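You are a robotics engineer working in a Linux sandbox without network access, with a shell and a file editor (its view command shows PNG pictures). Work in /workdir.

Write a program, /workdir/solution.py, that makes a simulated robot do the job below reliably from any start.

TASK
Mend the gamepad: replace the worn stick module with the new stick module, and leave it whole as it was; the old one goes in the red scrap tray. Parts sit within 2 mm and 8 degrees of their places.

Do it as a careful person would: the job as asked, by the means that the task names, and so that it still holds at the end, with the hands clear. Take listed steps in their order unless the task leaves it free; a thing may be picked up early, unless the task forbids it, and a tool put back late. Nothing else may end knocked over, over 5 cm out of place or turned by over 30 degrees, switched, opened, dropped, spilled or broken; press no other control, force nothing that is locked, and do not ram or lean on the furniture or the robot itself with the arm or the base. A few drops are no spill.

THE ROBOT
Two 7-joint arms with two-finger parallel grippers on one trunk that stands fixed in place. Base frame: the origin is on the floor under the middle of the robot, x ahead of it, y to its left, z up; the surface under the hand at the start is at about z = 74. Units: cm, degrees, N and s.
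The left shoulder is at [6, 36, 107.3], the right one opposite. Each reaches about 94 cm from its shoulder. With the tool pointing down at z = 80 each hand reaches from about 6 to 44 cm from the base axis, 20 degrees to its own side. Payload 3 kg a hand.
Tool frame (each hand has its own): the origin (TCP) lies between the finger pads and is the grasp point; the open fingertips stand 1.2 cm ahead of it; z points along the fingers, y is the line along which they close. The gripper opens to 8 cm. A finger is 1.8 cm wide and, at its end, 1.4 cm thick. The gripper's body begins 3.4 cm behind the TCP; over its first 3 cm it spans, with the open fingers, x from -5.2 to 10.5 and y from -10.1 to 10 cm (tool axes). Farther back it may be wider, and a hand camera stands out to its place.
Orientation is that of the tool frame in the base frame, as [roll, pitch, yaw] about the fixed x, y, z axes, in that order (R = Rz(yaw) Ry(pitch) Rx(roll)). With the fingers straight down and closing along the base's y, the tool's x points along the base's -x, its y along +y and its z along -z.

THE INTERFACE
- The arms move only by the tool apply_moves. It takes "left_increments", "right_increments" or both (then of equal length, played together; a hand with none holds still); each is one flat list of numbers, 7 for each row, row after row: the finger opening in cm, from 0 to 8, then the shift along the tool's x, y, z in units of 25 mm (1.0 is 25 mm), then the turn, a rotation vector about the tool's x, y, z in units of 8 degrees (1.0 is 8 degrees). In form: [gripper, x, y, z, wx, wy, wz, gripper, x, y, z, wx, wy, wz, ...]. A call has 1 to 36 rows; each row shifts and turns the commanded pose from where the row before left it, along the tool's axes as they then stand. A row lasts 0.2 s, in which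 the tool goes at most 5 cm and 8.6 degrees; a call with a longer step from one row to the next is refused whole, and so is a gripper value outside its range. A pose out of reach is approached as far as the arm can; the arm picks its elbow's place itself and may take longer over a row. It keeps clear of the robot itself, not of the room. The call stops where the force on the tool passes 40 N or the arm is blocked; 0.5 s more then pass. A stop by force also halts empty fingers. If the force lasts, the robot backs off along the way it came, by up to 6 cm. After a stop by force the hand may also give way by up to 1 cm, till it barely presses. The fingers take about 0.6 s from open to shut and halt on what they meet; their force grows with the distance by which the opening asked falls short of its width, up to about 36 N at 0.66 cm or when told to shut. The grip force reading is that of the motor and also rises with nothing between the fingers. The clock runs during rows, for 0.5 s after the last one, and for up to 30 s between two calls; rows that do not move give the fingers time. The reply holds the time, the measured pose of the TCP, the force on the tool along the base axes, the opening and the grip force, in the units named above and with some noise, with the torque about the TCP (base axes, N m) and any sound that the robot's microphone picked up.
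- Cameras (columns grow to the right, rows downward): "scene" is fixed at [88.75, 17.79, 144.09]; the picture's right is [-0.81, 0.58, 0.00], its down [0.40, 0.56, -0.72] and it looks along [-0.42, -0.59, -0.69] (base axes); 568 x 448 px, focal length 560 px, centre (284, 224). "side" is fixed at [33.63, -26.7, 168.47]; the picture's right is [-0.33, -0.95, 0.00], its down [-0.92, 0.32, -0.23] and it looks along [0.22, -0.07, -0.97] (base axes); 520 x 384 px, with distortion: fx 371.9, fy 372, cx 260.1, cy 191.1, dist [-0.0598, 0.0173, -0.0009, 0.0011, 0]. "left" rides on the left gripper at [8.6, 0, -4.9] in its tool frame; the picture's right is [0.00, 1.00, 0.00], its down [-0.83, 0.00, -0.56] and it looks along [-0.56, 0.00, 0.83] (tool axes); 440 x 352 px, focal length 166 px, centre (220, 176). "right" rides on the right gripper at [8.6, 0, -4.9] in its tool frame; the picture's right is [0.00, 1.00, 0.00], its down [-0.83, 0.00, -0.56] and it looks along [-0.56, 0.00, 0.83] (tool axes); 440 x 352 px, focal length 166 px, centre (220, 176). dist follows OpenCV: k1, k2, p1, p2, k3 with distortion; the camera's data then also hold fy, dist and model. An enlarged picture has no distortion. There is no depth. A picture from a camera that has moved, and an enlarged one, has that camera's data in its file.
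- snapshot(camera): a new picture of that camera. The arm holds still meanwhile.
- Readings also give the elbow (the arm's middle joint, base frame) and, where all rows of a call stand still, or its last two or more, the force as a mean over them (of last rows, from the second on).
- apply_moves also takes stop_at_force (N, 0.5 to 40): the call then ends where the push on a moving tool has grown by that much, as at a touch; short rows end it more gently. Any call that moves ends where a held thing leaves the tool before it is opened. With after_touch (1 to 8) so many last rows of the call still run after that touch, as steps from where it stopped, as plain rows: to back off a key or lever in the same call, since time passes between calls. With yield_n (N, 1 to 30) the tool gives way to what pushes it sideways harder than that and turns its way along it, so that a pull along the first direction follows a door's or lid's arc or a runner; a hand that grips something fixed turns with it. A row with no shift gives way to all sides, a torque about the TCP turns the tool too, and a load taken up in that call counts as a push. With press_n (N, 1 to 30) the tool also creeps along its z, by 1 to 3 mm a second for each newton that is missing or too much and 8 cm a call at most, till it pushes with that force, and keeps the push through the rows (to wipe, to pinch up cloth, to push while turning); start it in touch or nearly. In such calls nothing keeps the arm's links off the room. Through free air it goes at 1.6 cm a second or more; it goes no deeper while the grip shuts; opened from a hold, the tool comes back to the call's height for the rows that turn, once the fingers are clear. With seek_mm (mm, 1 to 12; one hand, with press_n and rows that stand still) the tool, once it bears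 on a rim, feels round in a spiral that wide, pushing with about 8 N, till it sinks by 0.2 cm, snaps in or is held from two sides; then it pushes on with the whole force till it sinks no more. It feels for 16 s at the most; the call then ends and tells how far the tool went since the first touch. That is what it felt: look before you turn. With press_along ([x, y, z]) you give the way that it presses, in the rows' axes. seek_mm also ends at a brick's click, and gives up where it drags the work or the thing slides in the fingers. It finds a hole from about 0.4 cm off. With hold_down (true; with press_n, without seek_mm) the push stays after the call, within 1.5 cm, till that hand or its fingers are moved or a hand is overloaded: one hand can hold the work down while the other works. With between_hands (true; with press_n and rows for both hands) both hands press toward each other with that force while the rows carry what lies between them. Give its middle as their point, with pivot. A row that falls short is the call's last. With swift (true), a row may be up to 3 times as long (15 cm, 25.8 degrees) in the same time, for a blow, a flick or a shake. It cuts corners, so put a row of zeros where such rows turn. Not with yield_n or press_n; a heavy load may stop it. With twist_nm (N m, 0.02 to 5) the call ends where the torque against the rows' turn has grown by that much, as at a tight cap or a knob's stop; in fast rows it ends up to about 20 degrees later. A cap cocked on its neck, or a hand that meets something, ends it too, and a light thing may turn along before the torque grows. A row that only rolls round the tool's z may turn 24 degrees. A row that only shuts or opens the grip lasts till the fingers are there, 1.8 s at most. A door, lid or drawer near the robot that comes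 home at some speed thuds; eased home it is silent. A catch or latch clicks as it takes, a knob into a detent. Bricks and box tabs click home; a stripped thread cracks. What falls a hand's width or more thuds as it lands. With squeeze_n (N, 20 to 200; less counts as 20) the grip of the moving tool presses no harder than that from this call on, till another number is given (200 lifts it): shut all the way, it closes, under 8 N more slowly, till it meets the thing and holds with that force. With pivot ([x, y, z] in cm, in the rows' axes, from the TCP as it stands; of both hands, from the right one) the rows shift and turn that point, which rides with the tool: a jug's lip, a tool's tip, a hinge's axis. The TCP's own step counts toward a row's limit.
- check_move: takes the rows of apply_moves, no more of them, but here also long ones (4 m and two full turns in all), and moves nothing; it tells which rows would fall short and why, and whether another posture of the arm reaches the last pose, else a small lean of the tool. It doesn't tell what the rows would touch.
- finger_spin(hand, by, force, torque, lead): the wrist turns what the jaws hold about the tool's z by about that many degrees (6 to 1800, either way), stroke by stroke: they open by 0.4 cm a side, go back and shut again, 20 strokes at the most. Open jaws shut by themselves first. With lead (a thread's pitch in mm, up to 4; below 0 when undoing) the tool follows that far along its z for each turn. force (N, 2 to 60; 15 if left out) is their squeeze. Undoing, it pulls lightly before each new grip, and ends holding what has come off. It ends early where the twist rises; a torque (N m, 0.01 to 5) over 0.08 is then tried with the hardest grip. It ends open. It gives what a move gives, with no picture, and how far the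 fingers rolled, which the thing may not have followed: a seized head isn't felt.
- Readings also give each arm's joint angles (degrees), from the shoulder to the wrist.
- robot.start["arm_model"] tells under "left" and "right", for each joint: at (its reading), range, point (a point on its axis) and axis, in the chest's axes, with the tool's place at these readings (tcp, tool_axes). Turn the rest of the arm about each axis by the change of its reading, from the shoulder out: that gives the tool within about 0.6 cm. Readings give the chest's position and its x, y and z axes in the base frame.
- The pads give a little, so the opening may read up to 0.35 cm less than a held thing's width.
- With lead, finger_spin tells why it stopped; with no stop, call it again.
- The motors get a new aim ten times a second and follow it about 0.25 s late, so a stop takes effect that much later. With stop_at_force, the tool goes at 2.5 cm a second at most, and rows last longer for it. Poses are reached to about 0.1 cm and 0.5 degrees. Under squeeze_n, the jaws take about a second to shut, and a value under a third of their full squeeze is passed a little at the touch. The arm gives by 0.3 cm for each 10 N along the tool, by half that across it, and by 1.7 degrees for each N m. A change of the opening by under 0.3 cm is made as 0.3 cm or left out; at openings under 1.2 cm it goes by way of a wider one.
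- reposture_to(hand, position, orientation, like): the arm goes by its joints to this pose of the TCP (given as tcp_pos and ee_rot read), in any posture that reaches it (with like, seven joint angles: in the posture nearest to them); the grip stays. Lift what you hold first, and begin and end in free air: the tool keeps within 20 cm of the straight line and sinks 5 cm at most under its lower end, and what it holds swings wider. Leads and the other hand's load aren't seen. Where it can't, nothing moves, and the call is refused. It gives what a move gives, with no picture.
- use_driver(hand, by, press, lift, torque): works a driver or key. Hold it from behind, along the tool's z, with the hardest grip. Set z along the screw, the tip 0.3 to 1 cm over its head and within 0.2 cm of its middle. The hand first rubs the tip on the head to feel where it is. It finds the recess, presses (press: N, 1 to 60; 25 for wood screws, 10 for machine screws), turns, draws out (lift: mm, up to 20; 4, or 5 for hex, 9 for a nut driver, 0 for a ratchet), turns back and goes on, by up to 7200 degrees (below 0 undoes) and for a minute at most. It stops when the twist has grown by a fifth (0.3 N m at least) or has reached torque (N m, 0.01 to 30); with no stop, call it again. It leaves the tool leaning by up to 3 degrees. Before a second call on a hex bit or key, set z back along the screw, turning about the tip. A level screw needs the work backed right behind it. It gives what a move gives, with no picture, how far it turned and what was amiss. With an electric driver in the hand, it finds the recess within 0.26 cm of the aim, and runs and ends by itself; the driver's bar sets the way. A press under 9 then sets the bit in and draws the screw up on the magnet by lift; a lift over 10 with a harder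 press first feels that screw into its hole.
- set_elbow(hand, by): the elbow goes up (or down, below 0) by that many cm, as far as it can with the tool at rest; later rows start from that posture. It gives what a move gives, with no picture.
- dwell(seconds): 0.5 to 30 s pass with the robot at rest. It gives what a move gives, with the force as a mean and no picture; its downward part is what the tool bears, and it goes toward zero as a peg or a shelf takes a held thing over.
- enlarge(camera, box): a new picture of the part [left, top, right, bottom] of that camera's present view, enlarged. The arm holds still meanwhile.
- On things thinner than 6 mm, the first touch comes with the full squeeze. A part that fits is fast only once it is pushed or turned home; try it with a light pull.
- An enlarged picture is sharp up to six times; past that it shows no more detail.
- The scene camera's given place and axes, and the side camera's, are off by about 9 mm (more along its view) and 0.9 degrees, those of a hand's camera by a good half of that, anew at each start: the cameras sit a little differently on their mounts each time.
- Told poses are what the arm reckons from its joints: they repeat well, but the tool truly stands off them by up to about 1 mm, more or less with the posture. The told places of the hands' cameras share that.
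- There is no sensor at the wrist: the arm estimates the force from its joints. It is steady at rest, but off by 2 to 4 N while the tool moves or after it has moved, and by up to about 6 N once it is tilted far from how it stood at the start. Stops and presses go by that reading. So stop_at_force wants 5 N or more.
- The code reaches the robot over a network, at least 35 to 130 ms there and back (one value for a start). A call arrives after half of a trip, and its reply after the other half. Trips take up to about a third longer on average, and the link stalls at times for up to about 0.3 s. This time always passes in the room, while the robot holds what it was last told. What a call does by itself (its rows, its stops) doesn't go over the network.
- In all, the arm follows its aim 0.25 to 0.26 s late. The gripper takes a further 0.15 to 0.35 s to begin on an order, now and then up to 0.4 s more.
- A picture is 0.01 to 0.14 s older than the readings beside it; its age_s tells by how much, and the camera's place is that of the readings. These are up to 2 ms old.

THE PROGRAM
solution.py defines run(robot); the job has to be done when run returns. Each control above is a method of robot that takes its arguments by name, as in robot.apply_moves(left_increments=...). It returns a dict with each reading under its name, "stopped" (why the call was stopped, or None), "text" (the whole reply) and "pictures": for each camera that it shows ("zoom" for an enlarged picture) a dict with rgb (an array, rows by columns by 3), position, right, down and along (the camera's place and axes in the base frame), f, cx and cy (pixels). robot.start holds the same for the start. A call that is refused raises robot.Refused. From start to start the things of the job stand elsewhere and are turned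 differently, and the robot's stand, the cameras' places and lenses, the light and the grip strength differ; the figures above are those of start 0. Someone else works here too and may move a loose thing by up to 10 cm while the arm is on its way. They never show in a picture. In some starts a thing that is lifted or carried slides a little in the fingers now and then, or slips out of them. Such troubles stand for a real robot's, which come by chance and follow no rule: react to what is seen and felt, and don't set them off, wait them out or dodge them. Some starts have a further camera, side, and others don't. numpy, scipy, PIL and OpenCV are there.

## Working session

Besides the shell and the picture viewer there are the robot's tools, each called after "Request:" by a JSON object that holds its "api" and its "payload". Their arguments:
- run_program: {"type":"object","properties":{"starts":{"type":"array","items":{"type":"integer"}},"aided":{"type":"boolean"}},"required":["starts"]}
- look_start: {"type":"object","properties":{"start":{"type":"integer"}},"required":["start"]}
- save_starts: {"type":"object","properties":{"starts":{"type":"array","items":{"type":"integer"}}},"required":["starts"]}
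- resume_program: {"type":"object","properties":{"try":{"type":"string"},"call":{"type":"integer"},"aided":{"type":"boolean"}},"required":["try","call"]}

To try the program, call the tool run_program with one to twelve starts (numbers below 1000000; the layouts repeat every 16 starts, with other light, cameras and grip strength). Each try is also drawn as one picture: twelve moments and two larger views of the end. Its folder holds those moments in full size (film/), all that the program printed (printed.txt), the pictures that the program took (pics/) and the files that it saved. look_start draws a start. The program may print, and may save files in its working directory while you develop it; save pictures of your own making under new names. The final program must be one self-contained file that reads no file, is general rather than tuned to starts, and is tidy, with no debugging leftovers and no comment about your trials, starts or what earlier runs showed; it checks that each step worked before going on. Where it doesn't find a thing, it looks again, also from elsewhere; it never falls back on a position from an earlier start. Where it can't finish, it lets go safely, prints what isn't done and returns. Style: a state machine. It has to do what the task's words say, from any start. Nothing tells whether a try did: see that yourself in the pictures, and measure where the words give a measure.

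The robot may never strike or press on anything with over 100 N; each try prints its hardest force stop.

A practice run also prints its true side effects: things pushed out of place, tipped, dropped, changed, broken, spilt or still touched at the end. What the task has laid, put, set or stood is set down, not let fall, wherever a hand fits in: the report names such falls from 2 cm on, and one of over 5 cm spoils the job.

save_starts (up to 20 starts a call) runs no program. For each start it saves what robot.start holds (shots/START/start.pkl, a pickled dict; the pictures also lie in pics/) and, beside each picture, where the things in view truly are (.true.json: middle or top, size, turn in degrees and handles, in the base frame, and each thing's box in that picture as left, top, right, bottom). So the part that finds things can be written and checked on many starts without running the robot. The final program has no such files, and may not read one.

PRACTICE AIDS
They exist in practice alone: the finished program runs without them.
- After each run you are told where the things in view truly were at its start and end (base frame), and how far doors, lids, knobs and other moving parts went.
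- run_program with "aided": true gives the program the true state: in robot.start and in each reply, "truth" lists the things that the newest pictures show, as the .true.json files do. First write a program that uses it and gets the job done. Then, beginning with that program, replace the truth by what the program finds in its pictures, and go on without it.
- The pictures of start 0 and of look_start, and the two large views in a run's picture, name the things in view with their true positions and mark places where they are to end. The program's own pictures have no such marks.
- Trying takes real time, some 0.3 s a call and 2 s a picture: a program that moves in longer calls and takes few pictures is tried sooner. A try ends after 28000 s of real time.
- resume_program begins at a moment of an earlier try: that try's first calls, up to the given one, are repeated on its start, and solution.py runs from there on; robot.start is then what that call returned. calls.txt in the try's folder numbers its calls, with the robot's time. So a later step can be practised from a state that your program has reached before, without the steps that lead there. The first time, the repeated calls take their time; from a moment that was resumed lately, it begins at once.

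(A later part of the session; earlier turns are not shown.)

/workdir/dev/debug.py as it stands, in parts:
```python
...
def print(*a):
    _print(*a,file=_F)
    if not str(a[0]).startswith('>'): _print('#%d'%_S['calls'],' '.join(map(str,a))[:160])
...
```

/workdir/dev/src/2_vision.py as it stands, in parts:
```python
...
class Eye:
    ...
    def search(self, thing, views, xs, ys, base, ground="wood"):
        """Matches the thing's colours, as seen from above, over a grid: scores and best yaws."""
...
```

Request:
{"api": "run_program", "payload": {"starts": [54,55,56,57,58,59,60,61,62,63,64,65], "aided": true}}

```text
start 54: the program ran to its end; ended at 721 s after 519 calls; force stops 0; side effects: none; picture: runs/056_start54/film.png
truly, at the start (base frame, cm): gamepad shell middle [50.8, -35.6, 75.9], turned -84.0 degrees; stick module middle [47.8, -9.2, 76.0], turned -75.0 degrees; faceplate middle [52.8, -35.4, 76.8], turned -84.0 degrees; thumb cap middle [51.7, -33.6, 78.1], turned -84.0 degrees; thumb cap middle [52.1, -37.3, 78.1], turned -84.0 degrees; direction disc middle [52.9, -30.5, 77.7], turned -84.0 degrees; red scrap tray top [53.4, -19.7, 74.4], turned -55.0 degrees; pink parts holder middle [47.8, -9.2, 74.5], turned -75.0 degrees; blue plug middle [47.4, 2.6, 74.6], turned -90.0 degrees; blue plug middle [47.4, 7.4, 74.6], turned -90.0 degrees; red scrap tray middle [53.4, -19.7, 75.0], turned 125.0 degrees; blue lead middle [36.2, 5.0, 74.3]; orange plug middle [47.4, 13.6, 74.5], turned -90.0 degrees; orange plug middle [47.4, 18.4, 74.5], turned -90.0 degrees; orange lead middle [36.2, 16.0, 74.3]; green plug middle [47.7, 24.6, 74.6], turned -90.0 degrees
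truly, at the end (base frame, cm): gamepad shell middle [50.9, -35.7, 75.9], turned -83.0 degrees; stick module middle [51.7, -33.6, 76.8], turned -82.0 degrees; faceplate middle [52.8, -35.4, 76.8], turned -83.0 degrees; thumb cap middle [51.7, -33.6, 78.1], turned -92.0 degrees; thumb cap middle [52.2, -37.4, 78.1], turned -83.0 degrees; direction disc middle [52.9, -30.6, 77.7], turned -84.0 degrees; worn stick module middle [53.5, -19.6, 75.8], turned -84.0 degrees; red scrap tray top [53.4, -19.7, 74.4], turned -55.0 degrees; red scrap tray middle [53.4, -19.7, 75.0], turned 125.0 degrees; gamepad leaflet middle [80.4, -24.6, 87.3], turned -83.0 degrees; green lead middle [36.2, 27.0, 74.3]; lens brush middle [37.0, 49.0, 78.4], turned -90.0 degrees; orange lead middle [36.2, 16.0, 74.3]; pink parts holder middle [47.8, -9.2, 74.5], turned -75.0 degrees; green plug middle [47.7, 29.4, 74.6], turned -90.0 degrees; small spray bottle middle [44.0, 49.5, 79.3], turned -90.0 degrees
end; elbow gap 14; cpu 30

start 55: the program ran to its end; ended at 818 s after 595 calls; force stops 0; side effects: none; picture: runs/056_start55/film.png
truly, at the start (base frame, cm): gamepad shell middle [60.2, -38.6, 75.9], turned -46.0 degrees; stick module middle [66.5, -18.1, 76.0], turned -96.0 degrees; faceplate middle [61.7, -37.2, 76.8], turned -46.0 degrees; thumb cap middle [59.7, -36.4, 78.1], turned -46.0 degrees; thumb cap middle [62.3, -39.2, 78.1], turned -46.0 degrees; direction disc middle [58.8, -33.3, 77.7], turned -46.0 degrees; red scrap tray top [57.4, -15.4, 74.4], turned 92.0 degrees; blue plug middle [57.4, -2.6, 74.6], turned -90.0 degrees; blue plug middle [57.5, -7.4, 74.6], turned -90.0 degrees; orange plug middle [57.4, 3.6, 74.5], turned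 -90.0 degrees; orange plug middle [57.4, 8.4, 74.5], turned -90.0 degrees; blue lead middle [46.2, -5.0, 74.3]; red scrap tray middle [57.4, -15.4, 75.0], turned -88.0 degrees; orange lead middle [46.2, 6.0, 74.3]; green plug middle [57.7, 14.6, 74.6], turned -90.0 degrees; pink parts holder middle [66.5, -18.1, 74.5], turned -96.0 degrees
truly, at the end (base frame, cm): gamepad shell middle [60.2, -38.7, 75.9], turned -47.0 degrees; stick module middle [59.7, -36.6, 76.8], turned -46.0 degrees; faceplate middle [61.6, -37.3, 76.8], turned -47.0 degrees; thumb cap middle [59.7, -36.6, 78.1], turned -46.0 degrees; thumb cap middle [62.3, -39.3, 78.1], turned -47.0 degrees; direction disc middle [58.8, -33.4, 77.7], turned -46.0 degrees; worn stick module middle [57.4, -15.3, 75.8], turned -152.0 degrees; red scrap tray top [57.4, -15.4, 74.4], turned 92.0 degrees; gamepad leaflet middle [87.6, -38.3, 87.3], turned -97.0 degrees; pink parts holder middle [66.5, -18.1, 74.5], turned -96.0 degrees; red scrap tray middle [57.4, -15.4, 75.0], turned -88.0 degrees; small spray bottle middle [54.0, 39.5, 79.3], turned -90.0 degrees; green lead middle [46.2, 17.0, 74.3]; blue plug middle [57.5, -7.4, 74.6], turned -90.0 degrees; blue plug middle [57.4, -2.6, 74.6], turned -90.0 degrees; green plug middle [57.7, 19.4, 74.6], turned -90.0 degrees
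end; elbow gap 24; cpu 36

start 56: the program ran to its end; ended at 726 s after 507 calls; force stops 0; side effects: none; picture: runs/056_start56/film.png
truly, at the start (base frame, cm): gamepad shell middle [60.9, -33.0, 75.9], turned -85.0 degrees; stick module middle [66.6, -17.9, 76.0], turned -88.0 degrees; faceplate middle [62.9, -32.8, 76.8], turned -85.0 degrees; thumb cap middle [61.8, -31.0, 78.1], turned -85.0 degrees; thumb cap middle [62.1, -34.8, 78.1], turned -85.0 degrees; direction disc middle [63.1, -28.0, 77.7], turned -85.0 degrees; red scrap tray top [60.0, -9.5, 74.4], turned 90.0 degrees; blue lead middle [51.2, 5.0, 74.3]; red scrap tray middle [60.0, -9.5, 75.0], turned -90.0 degrees; blue plug middle [62.4, 2.6, 74.6], turned -90.0 degrees; blue plug middle [62.4, 7.4, 74.6], turned -90.0 degrees; orange lead middle [51.2, 16.0, 74.3]; orange plug middle [62.4, 13.6, 74.5], turned -90.0 degrees; pink parts holder middle [66.6, -17.9, 74.5], turned -88.0 degrees; orange plug middle [62.4, 18.4, 74.5], turned -90.0 degrees; green lead middle [51.2, 27.0, 74.3]
truly, at the end (base frame, cm): gamepad shell middle [61.1, -33.3, 75.9], turned -85.0 degrees; stick module middle [62.0, -31.4, 76.8], turned -85.0 degrees; faceplate middle [63.1, -33.2, 76.8], turned -85.0 degrees; thumb cap middle [62.0, -31.4, 78.1], turned -85.0 degrees; thumb cap middle [62.3, -35.2, 78.1], turned -85.0 degrees; direction disc middle [63.3, -28.4, 77.7], turned -86.0 degrees; worn stick module middle [60.0, -9.4, 75.8], turned -116.0 degrees; red scrap tray top [60.0, -9.5, 74.4], turned 90.0 degrees; gamepad leaflet middle [87.2, -30.0, 87.3], turned -87.0 degrees; pink parts holder middle [66.6, -17.9, 74.5], turned -88.0 degrees; red scrap tray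 middle [60.0, -9.5, 75.0], turned -90.0 degrees; green lead middle [51.2, 27.0, 74.3]; lens brush middle [52.0, 49.0, 78.4], turned -90.0 degrees; orange lead middle [51.2, 16.0, 74.3]; blue plug middle [62.4, 2.6, 74.6], turned -90.0 degrees
end; elbow gap 17; cpu 29

start 57: the program ran to its end; ended at 883 s after 632 calls; force stops 0; side effects: none; picture: runs/056_start57/film.png
truly, at the start (base frame, cm): gamepad shell middle [53.7, -44.4, 75.9], turned -80.0 degrees; stick module middle [63.0, -28.7, 76.0], turned -98.0 degrees; faceplate middle [55.6, -44.0, 76.8], turned -80.0 degrees; thumb cap middle [54.4, -42.3, 78.1], turned -80.0 degrees; thumb cap middle [55.1, -46.0, 78.1], turned -80.0 degrees; direction disc middle [55.4, -39.2, 77.7], turned -80.0 degrees; red scrap tray top [48.2, -21.3, 74.4], turned -87.0 degrees; wiring chart middle [79.4, 11.5, 92.8], turned -90.0 degrees; blue plug middle [47.4, -2.6, 74.6], turned -90.0 degrees; blue plug middle [47.5, -7.4, 74.6], turned -90.0 degrees; orange plug middle [47.4, 3.6, 74.5], turned -90.0 degrees; orange plug middle [47.4, 8.4, 74.5], turned -90.0 degrees; red scrap tray middle [48.2, -21.3, 75.0], turned 93.0 degrees; green plug middle [47.7, 14.6, 74.6], turned -90.0 degrees; pink parts holder middle [63.0, -28.7, 74.5], turned -98.0 degrees; blue lead middle [36.2, -5.0, 74.3]
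truly, at the end (base frame, cm): gamepad shell middle [53.3, -44.4, 75.9], turned -81.0 degrees; stick module middle [54.0, -42.4, 76.8], turned -81.0 degrees; faceplate middle [55.2, -44.1, 76.8], turned -81.0 degrees; thumb cap middle [54.0, -42.4, 78.1], turned -81.0 degrees; thumb cap middle [54.6, -46.1, 78.1], turned -81.0 degrees; direction disc middle [55.0, -39.3, 77.7], turned -81.0 degrees; worn stick module middle [48.1, -21.2, 75.8], turned -123.0 degrees; red scrap tray top [48.2, -21.3, 74.4], turned -87.0 degrees; gamepad leaflet middle [79.5, -37.0, 87.3], turned -91.0 degrees; pink parts holder middle [63.0, -28.7, 74.5], turned -98.0 degrees; lens brush middle [37.0, 39.0, 78.4], turned -90.0 degrees; small spray bottle middle [44.0, 39.5, 79.3], turned -90.0 degrees; red scrap tray middle [48.2, -21.3, 75.0], turned 93.0 degrees; green lead middle [36.2, 17.0, 74.3]; green plug middle [47.7, 19.4, 74.6], turned -90.0 degrees; green plug middle [47.7, 14.6, 74.6], turned -90.0 degrees
end; elbow gap 21; cpu 40

start 58: the program ran to its end; ended at 2016 s after 1250 calls; force stops 0; side effects: none; picture: runs/056_start58/film.png
truly, at the start (base frame, cm): gamepad shell middle [69.0, -42.3, 75.9], turned -21.0 degrees; stick module middle [78.5, -17.3, 76.0], turned -90.0 degrees; faceplate middle [69.7, -40.5, 76.8], turned -21.0 degrees; thumb cap middle [67.6, -40.6, 78.1], turned -21.0 degrees; thumb cap middle [71.2, -42.0, 78.1], turned -21.0 degrees; direction disc middle [65.4, -38.2, 77.7], turned -21.0 degrees; red scrap tray top [65.0, -14.5, 74.4], turned 90.0 degrees; blue lead middle [56.2, 0.0, 74.3]; orange lead middle [56.2, 11.0, 74.3]; blue plug middle [67.4, -2.4, 74.6], turned -90.0 degrees; blue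 plug middle [67.4, 2.4, 74.6], turned -90.0 degrees; red scrap tray middle [65.0, -14.5, 75.0], turned -90.0 degrees; orange plug middle [67.4, 8.6, 74.5], turned -90.0 degrees; orange plug middle [67.4, 13.4, 74.5], turned -90.0 degrees; green lead middle [56.2, 22.0, 74.3]; green plug middle [67.7, 19.6, 74.6], turned -90.0 degrees
truly, at the end (base frame, cm): gamepad shell middle [61.5, -33.3, 75.9], turned -96.0 degrees; stick module middle [78.5, -17.3, 76.0], turned -90.0 degrees; stick module middle [62.4, -35.3, 76.8], turned -96.0 degrees; faceplate middle [72.7, -33.0, 74.6], turned -92.0 degrees; thumb cap middle [51.0, -32.4, 74.9], turned -94.0 degrees; thumb cap middle [61.3, -45.3, 74.9], turned -92.0 degrees; direction disc middle [52.7, -20.7, 74.4], turned -47.0 degrees; worn stick module middle [62.8, -31.5, 76.9], turned -96.0 degrees; red scrap tray top [65.0, -14.5, 74.4], turned 90.0 degrees; red scrap tray middle [65.0, -14.5, 75.0], turned -90.0 degrees; pink parts holder middle [78.5, -17.3, 74.5], turned -90.0 degrees; blue plug middle [67.4, -2.4, 74.6], turned -90.0 degrees; blue lead middle [56.2, 0.0, 74.3]; gamepad leaflet middle [101.8, -33.1, 87.3], turned -85.0 degrees; blue plug middle [67.4, 2.4, 74.6], turned -90.0 degrees; lens brush middle [57.0, 44.0, 78.4], turned -90.0 degrees
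#138 take_off: the left cap did not come off
#326 take_off: the worn module did not come off
#366 take_off: the worn module did not come off
#406 take_off: the worn module did not come off
#446 take_off: the worn module did not come off
#488 take_off: the worn module did not come off
#529 take_off: the worn module did not come off
#569 take_off: the worn module did not come off
#609 take_off: the worn module did not come off
#651 take_off: the worn module did not come off
#692 take_off: the worn module did not come off
#732 take_off: the worn module did not come off
#768 take_off: the worn module did not come off
#809 take_off: the worn module did not come off
#848 take_off: the worn module did not come off
#889 take_off: the worn module did not come off
#928 take_off: the worn module did not come off
#964 take_off: the worn module did not come off
#1000 take_off: the worn module did not come off
#1040 take_off: the worn module did not come off
#1082 take_off: the worn module did not come off
#1122 take_off: the worn module did not come off
#1162 take_off: the worn module did not come off
#1202 take_off: the worn module did not come off
#1242 take_off: the worn module did not come off
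#1250 not done: the worn module is not in the tray
#1250 not done: the new module is not on the pad
#1250 not done: the right cap is not on the pad
#1250 not done: the left cap is not on the pad
#1250 not done: the direction disc is not on the pad
#1250 not done: the faceplate is not on the pad
end; elbow gap 20; cpu 58

start 59: the program ran to its end; ended at 804 s after 561 calls; force stops 0; side effects: none; picture: runs/056_start59/film.png
truly, at the start (base frame, cm): gamepad shell middle [62.6, -32.9, 75.9], turned -39.0 degrees; stick module middle [65.4, -15.4, 76.0], turned -74.0 degrees; faceplate middle [63.9, -31.4, 76.8], turned -39.0 degrees; thumb cap middle [61.9, -30.8, 78.1], turned -39.0 degrees; thumb cap middle [64.8, -33.3, 78.1], turned -39.0 degrees; direction disc middle [60.6, -27.8, 77.7], turned -39.0 degrees; red scrap tray top [53.2, -14.4, 74.4], turned 83.0 degrees; blue plug middle [57.4, 2.6, 74.6], turned -90.0 degrees; blue plug middle [57.4, 7.4, 74.6], turned -90.0 degrees; orange plug middle [57.4, 13.6, 74.5], turned -90.0 degrees; pink parts holder middle [65.4, -15.4, 74.5], turned -74.0 degrees; orange plug middle [57.4, 18.4, 74.5], turned -90.0 degrees; wiring chart middle [89.4, 21.5, 92.8], turned -90.0 degrees; blue lead middle [46.2, 5.0, 74.3]; red scrap tray middle [53.2, -14.4, 75.0], turned -97.0 degrees; orange lead middle [46.2, 16.0, 74.3]
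truly, at the end (base frame, cm): gamepad shell middle [62.4, -32.9, 75.9], turned -40.0 degrees; stick module middle [61.6, -30.8, 76.8], turned -40.0 degrees; faceplate middle [63.6, -31.4, 76.8], turned -41.0 degrees; thumb cap middle [61.6, -30.8, 78.1], turned -41.0 degrees; thumb cap middle [64.5, -33.3, 78.1], turned -40.0 degrees; direction disc middle [60.4, -27.8, 77.7], turned -41.0 degrees; worn stick module middle [53.2, -14.4, 75.8], turned -93.0 degrees; red scrap tray top [53.2, -14.4, 74.4], turned 83.0 degrees; pink parts holder middle [65.4, -15.4, 74.5], turned -74.0 degrees; red scrap tray middle [53.2, -14.4, 75.0], turned -97.0 degrees; gamepad leaflet middle [90.0, -23.4, 87.3], turned -96.0 degrees; green lead middle [46.2, 27.0, 74.3]; lens brush middle [47.0, 49.0, 78.4], turned -90.0 degrees; orange lead middle [46.2, 16.0, 74.3]; small spray bottle middle [54.0, 49.5, 79.3], turned -90.0 degrees; green plug middle [57.7, 29.4, 74.6], turned -90.0 degrees
end; elbow gap 17; cpu 32

start 60: the program ran to its end; ended at 817 s after 597 calls; force stops 0; side effects: none; picture: runs/056_start60/film.png
truly, at the start (base frame, cm): gamepad shell middle [59.3, -24.1, 75.9], turned -97.0 degrees; stick module middle [48.1, -5.4, 76.0], turned -119.0 degrees; faceplate middle [61.3, -24.3, 76.8], turned -97.0 degrees; thumb cap middle [60.6, -22.3, 78.1], turned -97.0 degrees; thumb cap middle [60.2, -26.1, 78.1], turned -97.0 degrees; direction disc middle [62.4, -19.6, 77.7], turned -97.0 degrees; red scrap tray top [42.9, -28.2, 74.4], turned -121.0 degrees; red scrap tray middle [42.9, -28.2, 75.0], turned 59.0 degrees; blue plug middle [47.4, 2.6, 74.6], turned -90.0 degrees; blue plug middle [47.4, 7.4, 74.6], turned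 -90.0 degrees; orange plug middle [47.4, 13.6, 74.5], turned -90.0 degrees; pink parts holder middle [48.1, -5.4, 74.5], turned -119.0 degrees; blue lead middle [36.2, 5.0, 74.3]; orange plug middle [47.4, 18.4, 74.5], turned -90.0 degrees; orange lead middle [36.2, 16.0, 74.3]; green plug middle [47.7, 24.6, 74.6], turned -90.0 degrees
truly, at the end (base frame, cm): gamepad shell middle [59.2, -24.1, 75.9], turned -97.0 degrees; stick module middle [60.5, -22.3, 76.8], turned -98.0 degrees; faceplate middle [61.2, -24.3, 76.8], turned -97.0 degrees; thumb cap middle [60.5, -22.3, 78.1], turned -97.0 degrees; thumb cap middle [60.0, -26.1, 78.1], turned -97.0 degrees; direction disc middle [62.3, -19.6, 77.7], turned -97.0 degrees; worn stick module middle [42.8, -28.2, 75.8], turned -92.0 degrees; red scrap tray top [42.9, -28.2, 74.4], turned -121.0 degrees; gamepad leaflet middle [80.2, -29.0, 87.3], turned -91.0 degrees; pink parts holder middle [48.1, -5.4, 74.5], turned -119.0 degrees; red scrap tray middle [42.9, -28.2, 75.0], turned 59.0 degrees; green lead middle [36.2, 27.0, 74.3]; blue plug middle [47.4, 2.6, 74.6], turned -90.0 degrees; lens brush middle [37.0, 49.0, 78.4], turned -90.0 degrees; orange lead middle [36.2, 16.0, 74.3]; green plug middle [47.7, 29.4, 74.6], turned -90.0 degrees
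end; elbow gap 14; cpu 35

start 61: the program ran to its end; ended at 846 s after 600 calls; force stops 0; side effects: none; picture: runs/056_start61/film.png
truly, at the start (base frame, cm): gamepad shell middle [42.2, -33.7, 75.9], turned -98.0 degrees; stick module middle [44.3, -15.0, 76.0], turned -115.0 degrees; faceplate middle [44.2, -34.0, 76.8], turned -98.0 degrees; thumb cap middle [43.6, -32.0, 78.1], turned -98.0 degrees; thumb cap middle [43.1, -35.8, 78.1], turned -98.0 degrees; direction disc middle [45.4, -29.3, 77.7], turned -98.0 degrees; red scrap tray top [57.4, -23.0, 74.4], turned 83.0 degrees; pink parts holder middle [44.3, -15.0, 74.5], turned -115.0 degrees; blue plug middle [47.4, 2.6, 74.6], turned -90.0 degrees; blue plug middle [47.4, 7.4, 74.6], turned -90.0 degrees; red scrap tray middle [57.4, -23.0, 75.0], turned -97.0 degrees; blue lead middle [36.2, 5.0, 74.3]; orange plug middle [47.4, 13.6, 74.5], turned -90.0 degrees; orange plug middle [47.4, 18.4, 74.5], turned -90.0 degrees; orange lead middle [36.2, 16.0, 74.3]; gamepad leaflet middle [77.9, -26.6, 87.3], turned -94.0 degrees
truly, at the end (base frame, cm): gamepad shell middle [42.6, -33.4, 75.9], turned -98.0 degrees; stick module middle [43.9, -31.6, 76.8], turned -98.0 degrees; faceplate middle [44.6, -33.6, 76.8], turned -98.0 degrees; thumb cap middle [43.9, -31.6, 78.1], turned -98.0 degrees; thumb cap middle [43.4, -35.4, 78.1], turned -98.0 degrees; direction disc middle [45.8, -28.9, 77.7], turned -98.0 degrees; worn stick module middle [57.6, -22.8, 75.8], turned -98.0 degrees; red scrap tray top [57.4, -23.0, 74.4], turned 83.0 degrees; red scrap tray middle [57.4, -23.0, 75.0], turned -97.0 degrees; pink parts holder middle [44.3, -15.0, 74.5], turned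 -115.0 degrees; green lead middle [36.2, 27.0, 74.3]; lens brush middle [37.0, 49.0, 78.4], turned -90.0 degrees; orange lead middle [36.2, 16.0, 74.3]; green plug middle [47.7, 29.4, 74.6], turned -90.0 degrees; green plug middle [47.7, 24.6, 74.6], turned -90.0 degrees; small spray bottle middle [44.0, 49.5, 79.3], turned -90.0 degrees
#35 calibrate: the right hand was stopped in row 5 (right hand): the arm was blocked (forearm on something outside); the commanded pose is now the measured one
#116 take_off: the right cap did not come off
end; elbow gap 11; cpu 36

start 62: the program ran to its end; ended at 942 s after 657 calls; force stops 0; side effects: none; picture: runs/056_start62/film.png
truly, at the start (base frame, cm): gamepad shell middle [72.4, -28.4, 75.9], turned -89.0 degrees; stick module middle [63.0, -12.0, 76.0], turned -93.0 degrees; faceplate middle [74.4, -28.4, 76.8], turned -89.0 degrees; thumb cap middle [73.4, -26.5, 78.1], turned -89.0 degrees; thumb cap middle [73.5, -30.3, 78.1], turned -89.0 degrees; direction disc middle [74.9, -23.6, 77.7], turned -89.0 degrees; red scrap tray top [56.4, -23.2, 74.4], turned 159.0 degrees; blue lead middle [46.2, 0.0, 74.3]; orange lead middle [46.2, 11.0, 74.3]; blue plug middle [57.4, 2.4, 74.6], turned -90.0 degrees; orange plug middle [57.4, 8.6, 74.5], turned -90.0 degrees; blue plug middle [57.4, -2.4, 74.6], turned -90.0 degrees; orange plug middle [57.4, 13.4, 74.5], turned -90.0 degrees; green plug middle [57.7, 19.6, 74.6], turned -90.0 degrees; green lead middle [46.2, 22.0, 74.3]; red scrap tray middle [56.4, -23.2, 75.0], turned -21.0 degrees
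truly, at the end (base frame, cm): gamepad shell middle [72.6, -28.7, 75.9], turned -89.0 degrees; stick module middle [73.7, -26.8, 76.8], turned -89.0 degrees; faceplate middle [74.6, -28.6, 76.8], turned -89.0 degrees; thumb cap middle [73.7, -26.7, 78.1], turned -89.0 degrees; thumb cap middle [73.8, -30.5, 78.1], turned -89.0 degrees; direction disc middle [75.1, -23.8, 77.7], turned -89.0 degrees; worn stick module middle [56.3, -23.2, 75.8], turned -91.0 degrees; red scrap tray top [56.4, -23.2, 74.4], turned 159.0 degrees; gamepad leaflet middle [92.3, -31.8, 87.3], turned -88.0 degrees; red scrap tray middle [56.4, -23.2, 75.0], turned -21.0 degrees; pink parts holder middle [63.0, -12.0, 74.5], turned -93.0 degrees; lens brush middle [47.0, 44.0, 78.4], turned -90.0 degrees; green lead middle [46.2, 22.0, 74.3]; small spray bottle middle [54.0, 44.5, 79.3], turned -90.0 degrees; orange lead middle [46.2, 11.0, 74.3]; blue plug middle [57.4, -2.4, 74.6], turned -90.0 degrees
#383 fit: the new module has shifted in the fingers
end; elbow gap 19; cpu 37

start 63: the program ran to its end; ended at 818 s after 590 calls; force stops 0; side effects: none; picture: runs/056_start63/film.png
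truly, at the start (base frame, cm): gamepad shell middle [51.7, -30.5, 75.9], turned -117.0 degrees; stick module middle [57.0, -14.7, 76.0], turned -91.0 degrees; faceplate middle [53.4, -31.4, 76.8], turned -117.0 degrees; thumb cap middle [53.5, -29.3, 78.1], turned -117.0 degrees; thumb cap middle [51.8, -32.7, 78.1], turned -117.0 degrees; direction disc middle [56.2, -27.5, 77.7], turned -117.0 degrees; red scrap tray top [45.0, -9.5, 74.4], turned 90.0 degrees; blue plug middle [47.4, 2.6, 74.6], turned -90.0 degrees; red scrap tray middle [45.0, -9.5, 75.0], turned -90.0 degrees; blue plug middle [47.4, 7.4, 74.6], turned -90.0 degrees; pink parts holder middle [57.0, -14.7, 74.5], turned -91.0 degrees; blue lead middle [36.2, 5.0, 74.3]; orange plug middle [47.4, 13.6, 74.5], turned -90.0 degrees; orange plug middle [47.4, 18.4, 74.5], turned -90.0 degrees; orange lead middle [36.2, 16.0, 74.3]; green plug middle [47.7, 24.6, 74.6], turned -90.0 degrees
truly, at the end (base frame, cm): gamepad shell middle [51.7, -30.2, 75.9], turned -117.0 degrees; stick module middle [53.5, -29.0, 76.8], turned -117.0 degrees; faceplate middle [53.5, -31.1, 76.8], turned -117.0 degrees; thumb cap middle [53.5, -29.0, 78.1], turned -117.0 degrees; thumb cap middle [51.8, -32.4, 78.1], turned -117.0 degrees; direction disc middle [56.2, -27.1, 77.7], turned -117.0 degrees; worn stick module middle [45.2, -9.5, 75.8], turned -118.0 degrees; red scrap tray top [45.0, -9.5, 74.4], turned 90.0 degrees; pink parts holder middle [57.0, -14.7, 74.5], turned -91.0 degrees; gamepad leaflet middle [81.3, -29.8, 87.3], turned -93.0 degrees; green lead middle [36.2, 27.0, 74.3]; red scrap tray middle [45.0, -9.5, 75.0], turned -90.0 degrees; lens brush middle [37.0, 49.0, 78.4], turned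 -90.0 degrees; orange lead middle [36.2, 16.0, 74.3]; green plug middle [47.7, 29.4, 74.6], turned -90.0 degrees; green plug middle [47.7, 24.6, 74.6], turned -90.0 degrees
end; elbow gap 12; cpu 34

start 64: the program ran to its end; ended at 754 s after 543 calls; force stops 0; side effects: none; picture: runs/056_start64/film.png
truly, at the start (base frame, cm): gamepad shell middle [48.5, -26.6, 75.9], turned -104.0 degrees; stick module middle [60.9, -18.2, 76.0], turned -112.0 degrees; faceplate middle [50.5, -27.1, 76.8], turned -104.0 degrees; thumb cap middle [50.0, -25.0, 78.1], turned -104.0 degrees; thumb cap middle [49.1, -28.7, 78.1], turned -104.0 degrees; direction disc middle [52.2, -22.6, 77.7], turned -104.0 degrees; red scrap tray top [65.8, -31.8, 74.4], turned 56.0 degrees; blue plug middle [52.4, -2.4, 74.6], turned -90.0 degrees; blue plug middle [52.4, 2.4, 74.6], turned -90.0 degrees; blue lead middle [41.2, 0.0, 74.3]; orange plug middle [52.4, 8.6, 74.5], turned -90.0 degrees; orange lead middle [41.2, 11.0, 74.3]; orange plug middle [52.4, 13.4, 74.5], turned -90.0 degrees; pink parts holder middle [60.9, -18.2, 74.5], turned -112.0 degrees; red scrap tray middle [65.8, -31.8, 75.0], turned -124.0 degrees; green plug middle [52.7, 19.6, 74.6], turned -90.0 degrees
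truly, at the end (base frame, cm): gamepad shell middle [48.5, -28.8, 75.9], turned -105.0 degrees; stick module middle [50.0, -27.2, 76.8], turned -104.0 degrees; faceplate middle [50.4, -29.3, 76.8], turned -105.0 degrees; thumb cap middle [50.0, -27.2, 78.1], turned -105.0 degrees; thumb cap middle [49.0, -30.9, 78.1], turned -105.0 degrees; direction disc middle [52.2, -24.8, 77.7], turned -105.0 degrees; worn stick module middle [65.9, -31.8, 75.8], turned -138.0 degrees; red scrap tray top [65.8, -31.8, 74.4], turned 56.0 degrees; red scrap tray middle [65.8, -31.8, 75.0], turned -124.0 degrees; pink parts holder middle [60.9, -18.2, 74.5], turned -112.0 degrees; lens brush middle [42.0, 44.0, 78.4], turned -90.0 degrees; green lead middle [41.2, 22.0, 74.3]; blue plug middle [52.4, -2.4, 74.6], turned -90.0 degrees; gamepad leaflet middle [84.6, -31.9, 87.3], turned -94.0 degrees; small spray bottle middle [49.0, 44.5, 79.3], turned -90.0 degrees; orange lead middle [41.2, 11.0, 74.3]
end; elbow gap 17; cpu 32

start 65: the program ran to its end; ended at 784 s after 537 calls; force stops 0; side effects: none; picture: runs/056_start65/film.png
truly, at the start (base frame, cm): gamepad shell middle [57.9, -29.5, 75.9], turned -93.0 degrees; stick module middle [74.2, -14.2, 76.0], turned -85.0 degrees; faceplate middle [59.9, -29.6, 76.8], turned -93.0 degrees; thumb cap middle [59.1, -27.7, 78.1], turned -93.0 degrees; thumb cap middle [58.9, -31.4, 78.1], turned -93.0 degrees; direction disc middle [60.8, -24.8, 77.7], turned -93.0 degrees; red scrap tray top [55.0, -9.5, 74.4], turned 90.0 degrees; blue lead middle [46.2, 5.0, 74.3]; blue plug middle [57.4, 2.6, 74.6], turned -90.0 degrees; blue plug middle [57.4, 7.4, 74.6], turned -90.0 degrees; orange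 lead middle [46.2, 16.0, 74.3]; orange plug middle [57.4, 13.6, 74.5], turned -90.0 degrees; red scrap tray middle [55.0, -9.5, 75.0], turned -90.0 degrees; orange plug middle [57.4, 18.4, 74.5], turned -90.0 degrees; green plug middle [57.7, 24.6, 74.6], turned -90.0 degrees; green lead middle [46.2, 27.0, 74.3]
truly, at the end (base frame, cm): gamepad shell middle [57.7, -29.4, 75.9], turned -93.0 degrees; stick module middle [58.9, -27.6, 76.8], turned -93.0 degrees; faceplate middle [59.7, -29.6, 76.8], turned -94.0 degrees; thumb cap middle [58.9, -27.6, 78.1], turned -94.0 degrees; thumb cap middle [58.7, -31.4, 78.1], turned -94.0 degrees; direction disc middle [60.6, -24.8, 77.7], turned -94.0 degrees; worn stick module middle [55.1, -9.4, 75.8], turned -124.0 degrees; red scrap tray top [55.0, -9.5, 74.4], turned 90.0 degrees; red scrap tray middle [55.0, -9.5, 75.0], turned -90.0 degrees; pink parts holder middle [74.2, -14.2, 74.5], turned -85.0 degrees; gamepad leaflet middle [90.8, -28.9, 87.3], turned -98.0 degrees; green lead middle [46.2, 27.0, 74.3]; lens brush middle [47.0, 49.0, 78.4], turned -90.0 degrees; orange lead middle [46.2, 16.0, 74.3]; blue plug middle [57.4, 2.6, 74.6], turned -90.0 degrees; small spray bottle middle [54.0, 49.5, 79.3], turned -90.0 degrees
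end; elbow gap 17; cpu 30
```

```bash
cd /workdir; grep -n "" runs/056_start58/log.txt | sed -n '1,400p' | awk '/take_off left cap/,/#366/' | grep -v "^.*fit " | cut -c1-260 | head -70
```

```text
24:> take_off left cap #121 t165 elb 20
26:   #136 r [61.51, -30.99, 79.37] [179.9, 0.1, -92.1] F [-0.5, 0.0, -1.2] w 1.77 E [ 28 -33 131]  {} heard: pop, pop
27:   #137 r [61.39, -31.02, 79.98] [-179.6, 0.2, -92.1] F [-0.2, 0.4, -1.9] w 1.77 E [ 28 -33 131]  {} heard: snap
28:   #138 r [61.54, -30.94, 79.08] [179.8, 0.0, -92.1] F [-1.1, -1.2, 0.3] w 1.77 E [ 29 -33 131]  {} heard: pop
29:take_off: the left cap did not come off
30:> recover left cap #138 t190 elb 20
31:> choose left cap #142 t196 elb 20
32:> take_off left cap #148 t204 elb 20
34:   #167 l [51.83, -26.92, 78.06] [-173.7, 27.0, 94.0] F [2.6, -0.7, 3.5] w 8.0 E [ 27  13 117]  {} stopped in row 14 (left hand): TOUCH
35:   #168 l [51.84, -26.99, 77.84] [-176.2, 27.3, 93.5] F [-6.3, 9.1, 26.1] w 7.83 E [ 27  13 117]  {'press_n': 26.0} 
36:   #169 r [61.47, -31.08, 80.15] [180.0, 20.1, -79.7] F [-1.7, -2.5, -1.6] w 1.77 E [ 29 -34 131]  {} heard: pop
37:> park left cap #177 t255 elb 20
38:   f14 HAND left cap (61.49 -30.77 79.07 y-91.9 t2.0) d [-0.27 -0.07  0.08] [-0.5  1.9  0. ] left  0.91 all 0.91 T[ 0.  -0.2  0.2] y-94.0 t0 
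40:> choose left cap #186 t269 elb 20
41:> take_off direction disc #194 t279 elb 20
43:   #216 l [52.53, -29.31, 78.1] [-173.2, 27.0, 124.5] F [1.4, -2.1, 1.3] w 8.0 E [ 27  12 116]  {} stopped in row 16 (left hand): TOUCH
44:   #217 l [52.54, -29.34, 77.88] [-175.5, 27.6, 124.1] F [-8.4, 7.6, 25.1] w 7.88 E [ 26  12 116]  {'press_n': 26.0} 
45:   #218 r [63.16, -28.2, 79.63] [180.0, 20.9, -49.9] F [0.3, 1.0, -1.8] w 2.28 E [ 31 -33 128]  {} heard: pop
46:> park direction disc #226 t332 elb 20
47:   f17 HAND direction disc (63.19 -28.17 78.60 y-91.9 t0.3) d [-0.    0.05 -0.01] [-0.1  0.2 -0. ] direc 1.00 all 1.00 T[-0.1  0.1  0.1] y-92.0 t0 
49:> choose direction disc #237 t347 elb 20
50:> take_off faceplate #247 t360 elb 20
52:   #266 l [52.75, -27.71, 78.13] [-173.5, 26.8, 90.9] F [3.7, -1.5, 2.5] w 8.0 E [ 28  13 116]  {} stopped in row 15 (left hand): TOUCH
53:   #267 l [52.8, -27.76, 77.91] [-175.7, 27.0, 90.6] F [-7.7, 7.9, 25.4] w 7.77 E [ 27  13 116]  {'press_n': 26.0} 
54:   #268 r [62.24, -33.77, 78.65] [179.7, 19.8, -92.2] F [1.3, -0.9, -1.7] w 5.36 E [ 30 -35 130]  {} heard: pop
55:> park faceplate #276 t411 elb 20
56:   f20 HAND faceplate (62.20 -33.05 79.12 y-92.0 t0.3) d [ 0.01 -0.   -0.01] [-0.  -0.3 -0. ] facep 0.84 all 0.84 T[0.  0.  0.1] y-92.0 t0 
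57:   f21 HAND faceplate (62.20 -33.05 79.12 y-92.0 t0.3) d [ 0.01 -0.   -0.01] [ 0.  -0.3 -0. ] facep 0.84 all 0.84 T[0.  0.  0.1] y-92.0 t0 
58:   f22 HAND faceplate (62.20 -33.04 79.12 y-92.0 t0.3) d [0.17 0.   0.46] [ 0.  -0.3 -0. ] facep 0.84 all 0.84 T[0.  0.  0.1] y-92.0 t0 
59:   f23 HAND faceplate (62.20 -33.05 79.12 y-92.0 t0.3) d [-0.39  0.    0.35] [ 0.  -0.3 -0. ] facep 0.84 all 0.84 T[0.  0.  0.1] y-92.0 t0 
60:   f24 HAND faceplate (62.20 -33.04 79.12 y-92.0 t0.3) d [ 0.54 -0.    0.01] [-0.  -0.3 -0. ] facep 0.84 all 0.84 T[0.  0.  0.1] y-92.0 t0 
62:> choose faceplate #285 t424 elb 20
63:> tell_worn  #293 t434 elb 20
65:> choose  #298 t440 elb 20
66:> take_off worn module #303 t445 elb 20
68:   #323 l [53.16, -29.5, 78.1] [-173.7, 27.1, 119.4] F [2.3, 0.1, 0.9] w 8.0 E [ 27  12 115]  {} stopped in row 16 (left hand): TOUCH
69:   #324 l [53.18, -29.56, 77.89] [-175.5, 27.6, 119.4] F [-6.6, 5.5, 26.1] w 7.88 E [ 26  12 115]  {'press_n': 26.0} 
70:take_off: the worn module did not come off
71:> recover worn module #326 t484 elb 20
72:> choose worn module #335 t500 elb 20
73:> take_off worn module #343 t509 elb 20
75:   #363 l [53.12, -29.51, 78.07] [-173.9, 27.3, 119.3] F [3.2, -0.8, -1.4] w 8.0 E [ 27  12 115]  {} stopped in row 16 (left hand): TOUCH
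76:   #364 l [53.16, -29.57, 77.87] [-175.9, 27.9, 118.8] F [-7.7, 7.4, 26.2] w 7.88 E [ 26  12 115]  {'press_n': 26.0} 
77:take_off: the worn module did not come off
78:> recover worn module #366 t550 elb 20
```

```bash
cd /workdir; cat > /tmp/s.py <<'E'
import glob,re,collections
C=collections.Counter()
for f in sorted(glob.glob('runs/0[345][0-9]_*/log.txt')):
    if not re.search(r'runs/(03[6-9]|04[16]|056)',f): continue
    st=None;seq=[]
    for l in list(open(f))+['> end  #']:
        if l.startswith('>'):
            if st and st[0] in('fit','take_off'): C[(st,tuple(seq))]+=1
            elif seq and any('pop' in s or 'snap' in s for s in seq): C[(st,tuple(seq),f[5:16])]+=1
            m=re.match(r'> (\w+) (.*?) ?#',l); st=(m[1],m[2].split(' ')[-1]); seq=[]
        elif re.match(r'\s+#\d+ r',l):
            p=re.search(r"'press_n': (\d+)",l); h=re.search(r'heard: ([a-z, ]*)',l)
            if p or h: seq.append((p[1] if p else 'T' if 'TOUCH' in l else 'm')+':'+(h[1].strip() if h else '-'))
for k,v in sorted(C.items(),key=lambda kv:(kv[0][0],-kv[1])): print(v,k)
E
python /tmp/s.py
```

```text
69 (('fit', 'cap'), ('18:snap',))
1 (('fit', 'cap'), ('8:snap',))
33 (('fit', 'disc'), ('18:snap',))
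2 (('fit', 'disc'), ('8:snap',))
1 (('fit', 'disc'), ('T:snap',))
1 (('fit', 'disc'), ())
26 (('fit', 'faceplate'), ('18:-', '30:snap'))
8 (('fit', 'faceplate'), ('8:-', '18:-', '30:snap'))
5 (('fit', 'faceplate'), ())
5 (('fit', 'faceplate'), ('8:-',))
2 (('fit', 'faceplate'), ('18:snap',))
1 (('fit', 'faceplate'), ('8:snap',))
39 (('fit', 'module'), ('8:snap',))
2 (('fit', 'module'), ())
1 (('fit', 'module'), ('8:-', '18:snap'))
87 (('take_off', 'cap'), ('m:pop',))
4 (('take_off', 'cap'), ('m:pop', 'm:snap'))
2 (('take_off', 'cap'), ())
1 (('take_off', 'cap'), ('m:pop, pop', 'm:snap', 'm:pop'))
44 (('take_off', 'disc'), ('m:pop',))
44 (('take_off', 'faceplate'), ('m:pop',))
46 (('take_off', 'module'), ())
21 (('take_off', 'module'), ('m:pop',))
```

```bash
cd /workdir; grep -A8 "> take_off worn" runs/041_start33/log.txt | cut -c1-200 | head -9; grep -A8 "> take_off worn" runs/056_start54/log.txt | cut -c1-200 | head -9; for f in runs/03[6-9]_*/log.txt runs/04[16]_*/log.txt runs/056*/log.txt; do if grep -q "cap did not come" $f; then echo $f; grep -B5 "cap did not come" $f | cut -c1-180; fi; done
```

```text
> take_off worn module #231 t374 elb 17
   f33 fit gamepad (59.45 -29.73 74.04 y-97.1 t0.0) d [ 0.04 -0.11  0.  ] [0. 0. 0.] worn  0.39 gamep 0.86 old m 0.71 all 0.75 T[ 0.  -0.1] y-96.0 t0 
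   #244 l [50.5, -25.6, 78.13] [-173.6, 26.9, 115.1] F [0.4, -1.3, -0.5] w 8.0 E [ 25  12 119]  {} stopped in row 16 (left hand): TOUCH
   #245 l [50.52, -25.6, 77.87] [-175.8, 27.5, 114.5] F [-9.3, 4.7, 25.0] w 7.9 E [ 25  12 119]  {'press_n': 26.0} 
   #246 r [58.77, -27.75, 79.71] [179.8, 19.6, -57.2] F [0.3, -0.2, 0.1] w 0.47 E [ 29 -33 131]  {} heard: pop
> scrap worn module #254 t420 elb 17
   f34 fit scrap tray (55.14 -9.29 74.04 y-90.8 t0.0) d [-0.38 -0.19  0.  ] [ 0.   0.  -0.8] scrap 0.83 all 0.83 T[-0.1 -0.2] y-90.0 t0 
> choose worn module #263 t433 elb 17
> take_up new module #268 t441 elb 17
> take_off worn module #231 t338 elb 15
   f24 fit gamepad (52.76 -35.48 74.05 y-83.7 t0.0) d [0.07 0.01 0.  ] [0. 0. 0.] old m 0.77 worn  0.37 gamep 0.85 all 0.76 T[0.  0.1 1. ] y-84.0 t0 
   #252 l [42.95, -33.52, 78.09] [-173.5, 26.9, 128.6] F [-0.2, 0.0, 3.8] w 8.0 E [ 24  10 117]  {} stopped in row 16 (left hand): TOUCH
   #253 l [42.97, -33.58, 77.91] [-175.1, 27.3, 128.6] F [-8.6, 9.1, 24.6] w 7.97 E [ 23  10 117]  {'press_n': 26.0} 
   #254 r [51.57, -33.71, 79.66] [180.0, 20.0, -43.7] F [0.1, 1.0, -1.4] w 0.45 E [ 26 -35 134]  {} heard: pop
> scrap worn module #262 t390 elb 15
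   f25 fit scrap tray (53.47 -19.61 74.05 y-55.1 t0.0) d [-0.43  0.07  0.  ] [ 0.   0.  -1.1] scrap 0.86 all 0.86 T[-0.1 -0.1  0.1] y125.0 t0 
   f26 fit scrap tray (53.46 -19.62 74.05 y-55.0 t0.0) d [ 0.   -0.01  0.  ] [0. 0. 0.] scrap 0.91 all 0.91 T[-0.1 -0.1  0.1] y125.0 t0 
> choose worn module #284 t419 elb 15
runs/039_start7/log.txt
> choose right cap #52 t83 elb 26
> take_off right cap #56 t88 elb 26
   f9 fit gamepad (60.32 -35.73 74.00 y-92.7 t0.0) d [-0.  0.  0.] [ 0.   0.  -0.1] gamep 0.62 direc 1.00 facep 1.00 left  1.00 right 0.98 all 0.93 T[-0.1 -0.1] y-92.0 t0 
   #65 r [59.35, -37.6, 78.96] [179.7, -0.2, -92.5] F [-1.1, 2.0, -2.7] w 1.74 E [ 28 -36 132]  {} heard: pop
   #66 r [59.39, -37.57, 79.3] [179.7, -0.3, -92.5] F [-0.3, 0.1, -4.5] w 1.74 E [ 28 -36 132]  {} heard: snap
take_off: the right cap did not come off
runs/041_start33/log.txt
   f5 fit gamepad (59.94 -29.54 74.04 y-93.3 t0.0) d [-0.01 -0.01  0.  ] [0.  0.  0.2] gamep 0.94 direc 0.96 left  0.99 right 0.98 facep 1.00 all 0.98 T[-0.  -0.1] y-93.0 t0 [ 0.34
   f6 fit gamepad (59.94 -29.55 74.04 y-93.7 t0.0) d [0.01 0.01 0.  ] [ 0.   0.  -0.4] gamep 0.93 direc 0.95 left  0.98 right 0.99 facep 1.00 all 0.98 T[-0.  -0.1] y-93.0 t0 [ 0.37
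> choose  #44 t66 elb 20
> take_off right cap #49 t76 elb 20
   f7 fit gamepad (60.02 -29.55 74.04 y-93.7 t0.0) d [-0.    0.07  0.  ] [ 0.  0. -0.] gamep 0.63 direc 0.96 left  1.00 right 0.94 facep 1.00 all 0.94 T[-0.1 -0.1] y-93.0 t0 
take_off: the right cap did not come off
runs/041_start46/log.txt
> choose right cap #74 t118 elb 23
> take_off right cap #79 t128 elb 23
   f9 fit gamepad (54.81 -38.71 73.98 y-91.3 t0.0) d [-0.04 -0.1   0.  ] [0.  0.  0.2] gamep 0.80 direc 0.86 left  1.00 right 0.96 facep 1.00 all 0.95 T[ 0.1 -0.1] y-92.0 t0 
   #93 r [53.84, -40.62, 78.99] [-179.6, -0.1, -91.5] F [-1.6, 0.6, 0.8] w 1.75 E [ 25 -37 134]  {} heard: pop
   #94 r [53.84, -40.58, 79.28] [-179.6, -0.2, -91.4] F [-0.9, 0.7, -3.2] w 1.75 E [ 25 -36 134]  {} heard: snap
take_off: the right cap did not come off
runs/056_start58/log.txt
> take_off left cap #121 t165 elb 20
   f12 fit gamepad (62.27 -32.96 74.00 y-91.8 t0.0) d [-0.   -0.02  0.  ] [ 0.   0.  -0.2] left  0.97 direc 0.96 facep 1.00 gamep 0.97 all 0.99 T[0.  0.  1.1] y-92.0 t0 
   #136 r [61.51, -30.99, 79.37] [179.9, 0.1, -92.1] F [-0.5, 0.0, -1.2] w 1.77 E [ 28 -33 131]  {} heard: pop, pop
   #137 r [61.39, -31.02, 79.98] [-179.6, 0.2, -92.1] F [-0.2, 0.4, -1.9] w 1.77 E [ 28 -33 131]  {} heard: snap
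   #138 r [61.54, -30.94, 79.08] [179.8, 0.0, -92.1] F [-1.1, -1.2, 0.3] w 1.77 E [ 29 -33 131]  {} heard: pop
take_off: the left cap did not come off
runs/056_start61/log.txt
> choose  #92 t134 elb 11
> take_off right cap #100 t146 elb 11
   f9 fit gamepad (44.23 -34.06 74.01 y-97.6 t0.0) d [-0.02  0.02  0.  ] [0.  0.  0.1] right 0.98 facep 1.00 left  1.00 gamep 0.47 direc 1.00 all 0.92 T[-0.   0.1  1. ] y-98.0 t0 
   #114 r [43.1, -35.82, 79.02] [179.7, 0.3, -97.7] F [-2.8, 0.3, 1.0] w 1.75 E [ 21 -35 136]  {} heard: pop
   #115 r [43.06, -35.81, 79.34] [179.7, 0.2, -97.7] F [-2.8, 0.1, -2.1] w 1.75 E [ 20 -35 137]  {} heard: snap
take_off: the right cap did not come off
```

```bash
cd /workdir; head -24 runs/056_start61/log.txt | cut -c1-250; sed -n '20,40p' runs/056_start61/calls.txt | cut -c1-150; grep -h -A7 "> take_off worn" runs/039_start12/log.txt | cut -c1-200 | head -8
```

```text
> survey  #4 t6 elb 99
> feel_table  #13 t15 elb 99
   #22 r [34.49, -21.89, 75.2] [-180.0, 0.0, 179.8] F [-2.6, -1.1, 0.7] w 2.02 E [ 22 -28 135]  {} stopped in row 13 (right hand): TOUCH
> calibrate  #23 t35 elb 16
   f1 fit gamepad (44.15 -34.56 74.00 y-97.2 t0.0) d [-0.09 -0.19  0.  ] [ 0.   0.  -1.2] right 1.00 facep 1.00 left  1.00 gamep 0.99 direc 1.00 all 1.00 T[0.  0.6 1.1] y-98.0 t0 [-0.01 -0.    0.09  0.37 -0.09 -0.07]
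   f2 fit gamepad (44.26 -34.25 74.00 y-97.2 t0.0) d [-0.31  0.07  0.  ] [ 0.  0. -0.] right 1.00 facep 0.97 left  1.00 gamep 0.83 direc 1.00 all 0.96 T[-0.1  0.3  1.1] y-98.0 t0 [0.13 0.14 0.07 0.4  0.22 0.07]
   #35 r [38.35, -29.13, 101.04] [179.8, -0.3, -41.2] F [-1.0, 1.0, -0.6] w 7.97 E [ -4 -43 137]  {} the right forearm leant on something, up to 15 N | stopped in row 5 (right hand): the arm was blocked (forearm on something outside)
calibrate: the right hand was stopped in row 5 (right hand): the arm was blocked (forearm on something outside); the commanded pose is now the measured one
> recover  #35 t54 elb 11
   #37 r [38.38, -29.15, 101.08] [179.8, -0.2, -41.4] F [-0.9, 1.2, -0.6] w 7.97 E [ -4 -43 137]  {} the right forearm leant on something, up to 15 N
   #38 l [30.03, 33.09, 110.05] [-179.9, -0.1, -179.8] F [0.4, -0.1, 0.1] w 8.0 E [-18  37 130]  {} the right forearm leant on something, up to 12 N
   #39 l [30.02, 29.98, 107.9] [179.9, 0.0, 119.7] F [1.1, 1.6, 0.2] w 8.0 E [-15  46 130]  {} the right forearm leant on something, up to 19 N
   #40 r [38.24, -30.59, 103.16] [179.9, 0.3, -88.8] F [-2.4, 0.8, 0.2] w 7.97 E [ -6 -41 137]  {} the right forearm leant on something, up to 11 N
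> survey  #44 t68 elb 11
> feel_table  #54 t79 elb 11
   #61 r [37.21, -20.53, 75.21] [179.9, 0.3, -179.9] F [-0.9, 0.2, 0.7] w 1.98 E [ 22 -28 134]  {} stopped in row 13 (right hand): TOUCH
> calibrate  #62 t97 elb 11
   f3 fit gamepad (44.13 -34.52 74.01 y-97.2 t0.0) d [ 0.21 -0.18  0.  ] [ 0.   0.  -1.2] right 1.00 facep 1.00 left  1.00 gamep 0.99 direc 0.94 all 0.99 T[0.1 0.6 1. ] y-98.0 t0 [ 0.01  0.    0.07  0.35 -0.09 -0.07]
   f4 fit gamepad (44.26 -34.24 74.01 y-97.2 t0.0) d [-0.3  0.1  0. ] [0. 0. 0.] right 1.00 facep 0.97 left  1.00 gamep 0.85 direc 0.97 all 0.96 T[-0.1  0.3  1. ] y-98.0 t0 [0.14 0.18 0.08 0.43 0.19 0.05]
   f5 fit gamepad (44.20 -34.09 74.01 y-97.7 t0.0) d [-0.13 -0.08  0.  ] [ 0.   0.  -0.5] right 0.99 facep 0.99 left  1.00 gamep 0.91 direc 0.96 all 0.97 T[-0.   0.1  1. ] y-98.0 t0 [ 0.34  0.15  0.11  0.35 -0.14  0.44]
   f6 fit gamepad (44.21 -34.09 74.01 y-97.7 t0.0) d [-0.01  0.01  0.  ] [0.  0.  0.1] right 0.97 facep 0.99 left  1.00 gamep 0.86 direc 0.97 all 0.96 T[-0.   0.1  1. ] y-98.0 t0 [ 0.33  0.01  0.07  0.04 -0.11  0.43]
   f7 fit gamepad (44.21 -34.07 74.01 y-97.7 t0.0) d [-0.02 -0.    0.  ] [ 0.  0. -0.] right 0.98 facep 0.99 left  0.99 gamep 0.88 direc 0.98 all 0.97 T[-0.   0.1  1. ] y-98.0 t0 [0.25 0.06 0.08 0.13 0.02 0.52]
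   f8 fit gamepad (44.20 -34.07 74.01 y-97.7 t0.0) d [-0.   -0.01  0.  ] [ 0.  0. -0.] right 0.98 facep 0.99 left  1.00 gamep 0.88 direc 0.96 all 0.97 T[-0.   0.1  1. ] y-98.0 t0 [ 0.26  0.09  0.08  0.18 -0.01  0.52]
> choose  #92 t134 elb 11
20 27.1 s apply_moves
21 30.6 s apply_moves
22 33.8 s apply_moves
23 34.8 s apply_moves
24 39.7 s apply_moves
25 41.0 s apply_moves
26 42.8 s apply_moves
27 43.8 s dwell
28 43.9 s enlarge
29 46.4 s apply_moves
30 47.4 s reposture_to
31 49.0 s apply_moves
32 50.0 s dwell
33 50.1 s enlarge
34 52.0 s apply_moves
35 53.8 s apply_moves
36 55.0 s reposture_to
37 55.8 s apply_moves
38 58.1 s apply_moves
39 60.5 s apply_moves
40 62.5 s apply_moves
```

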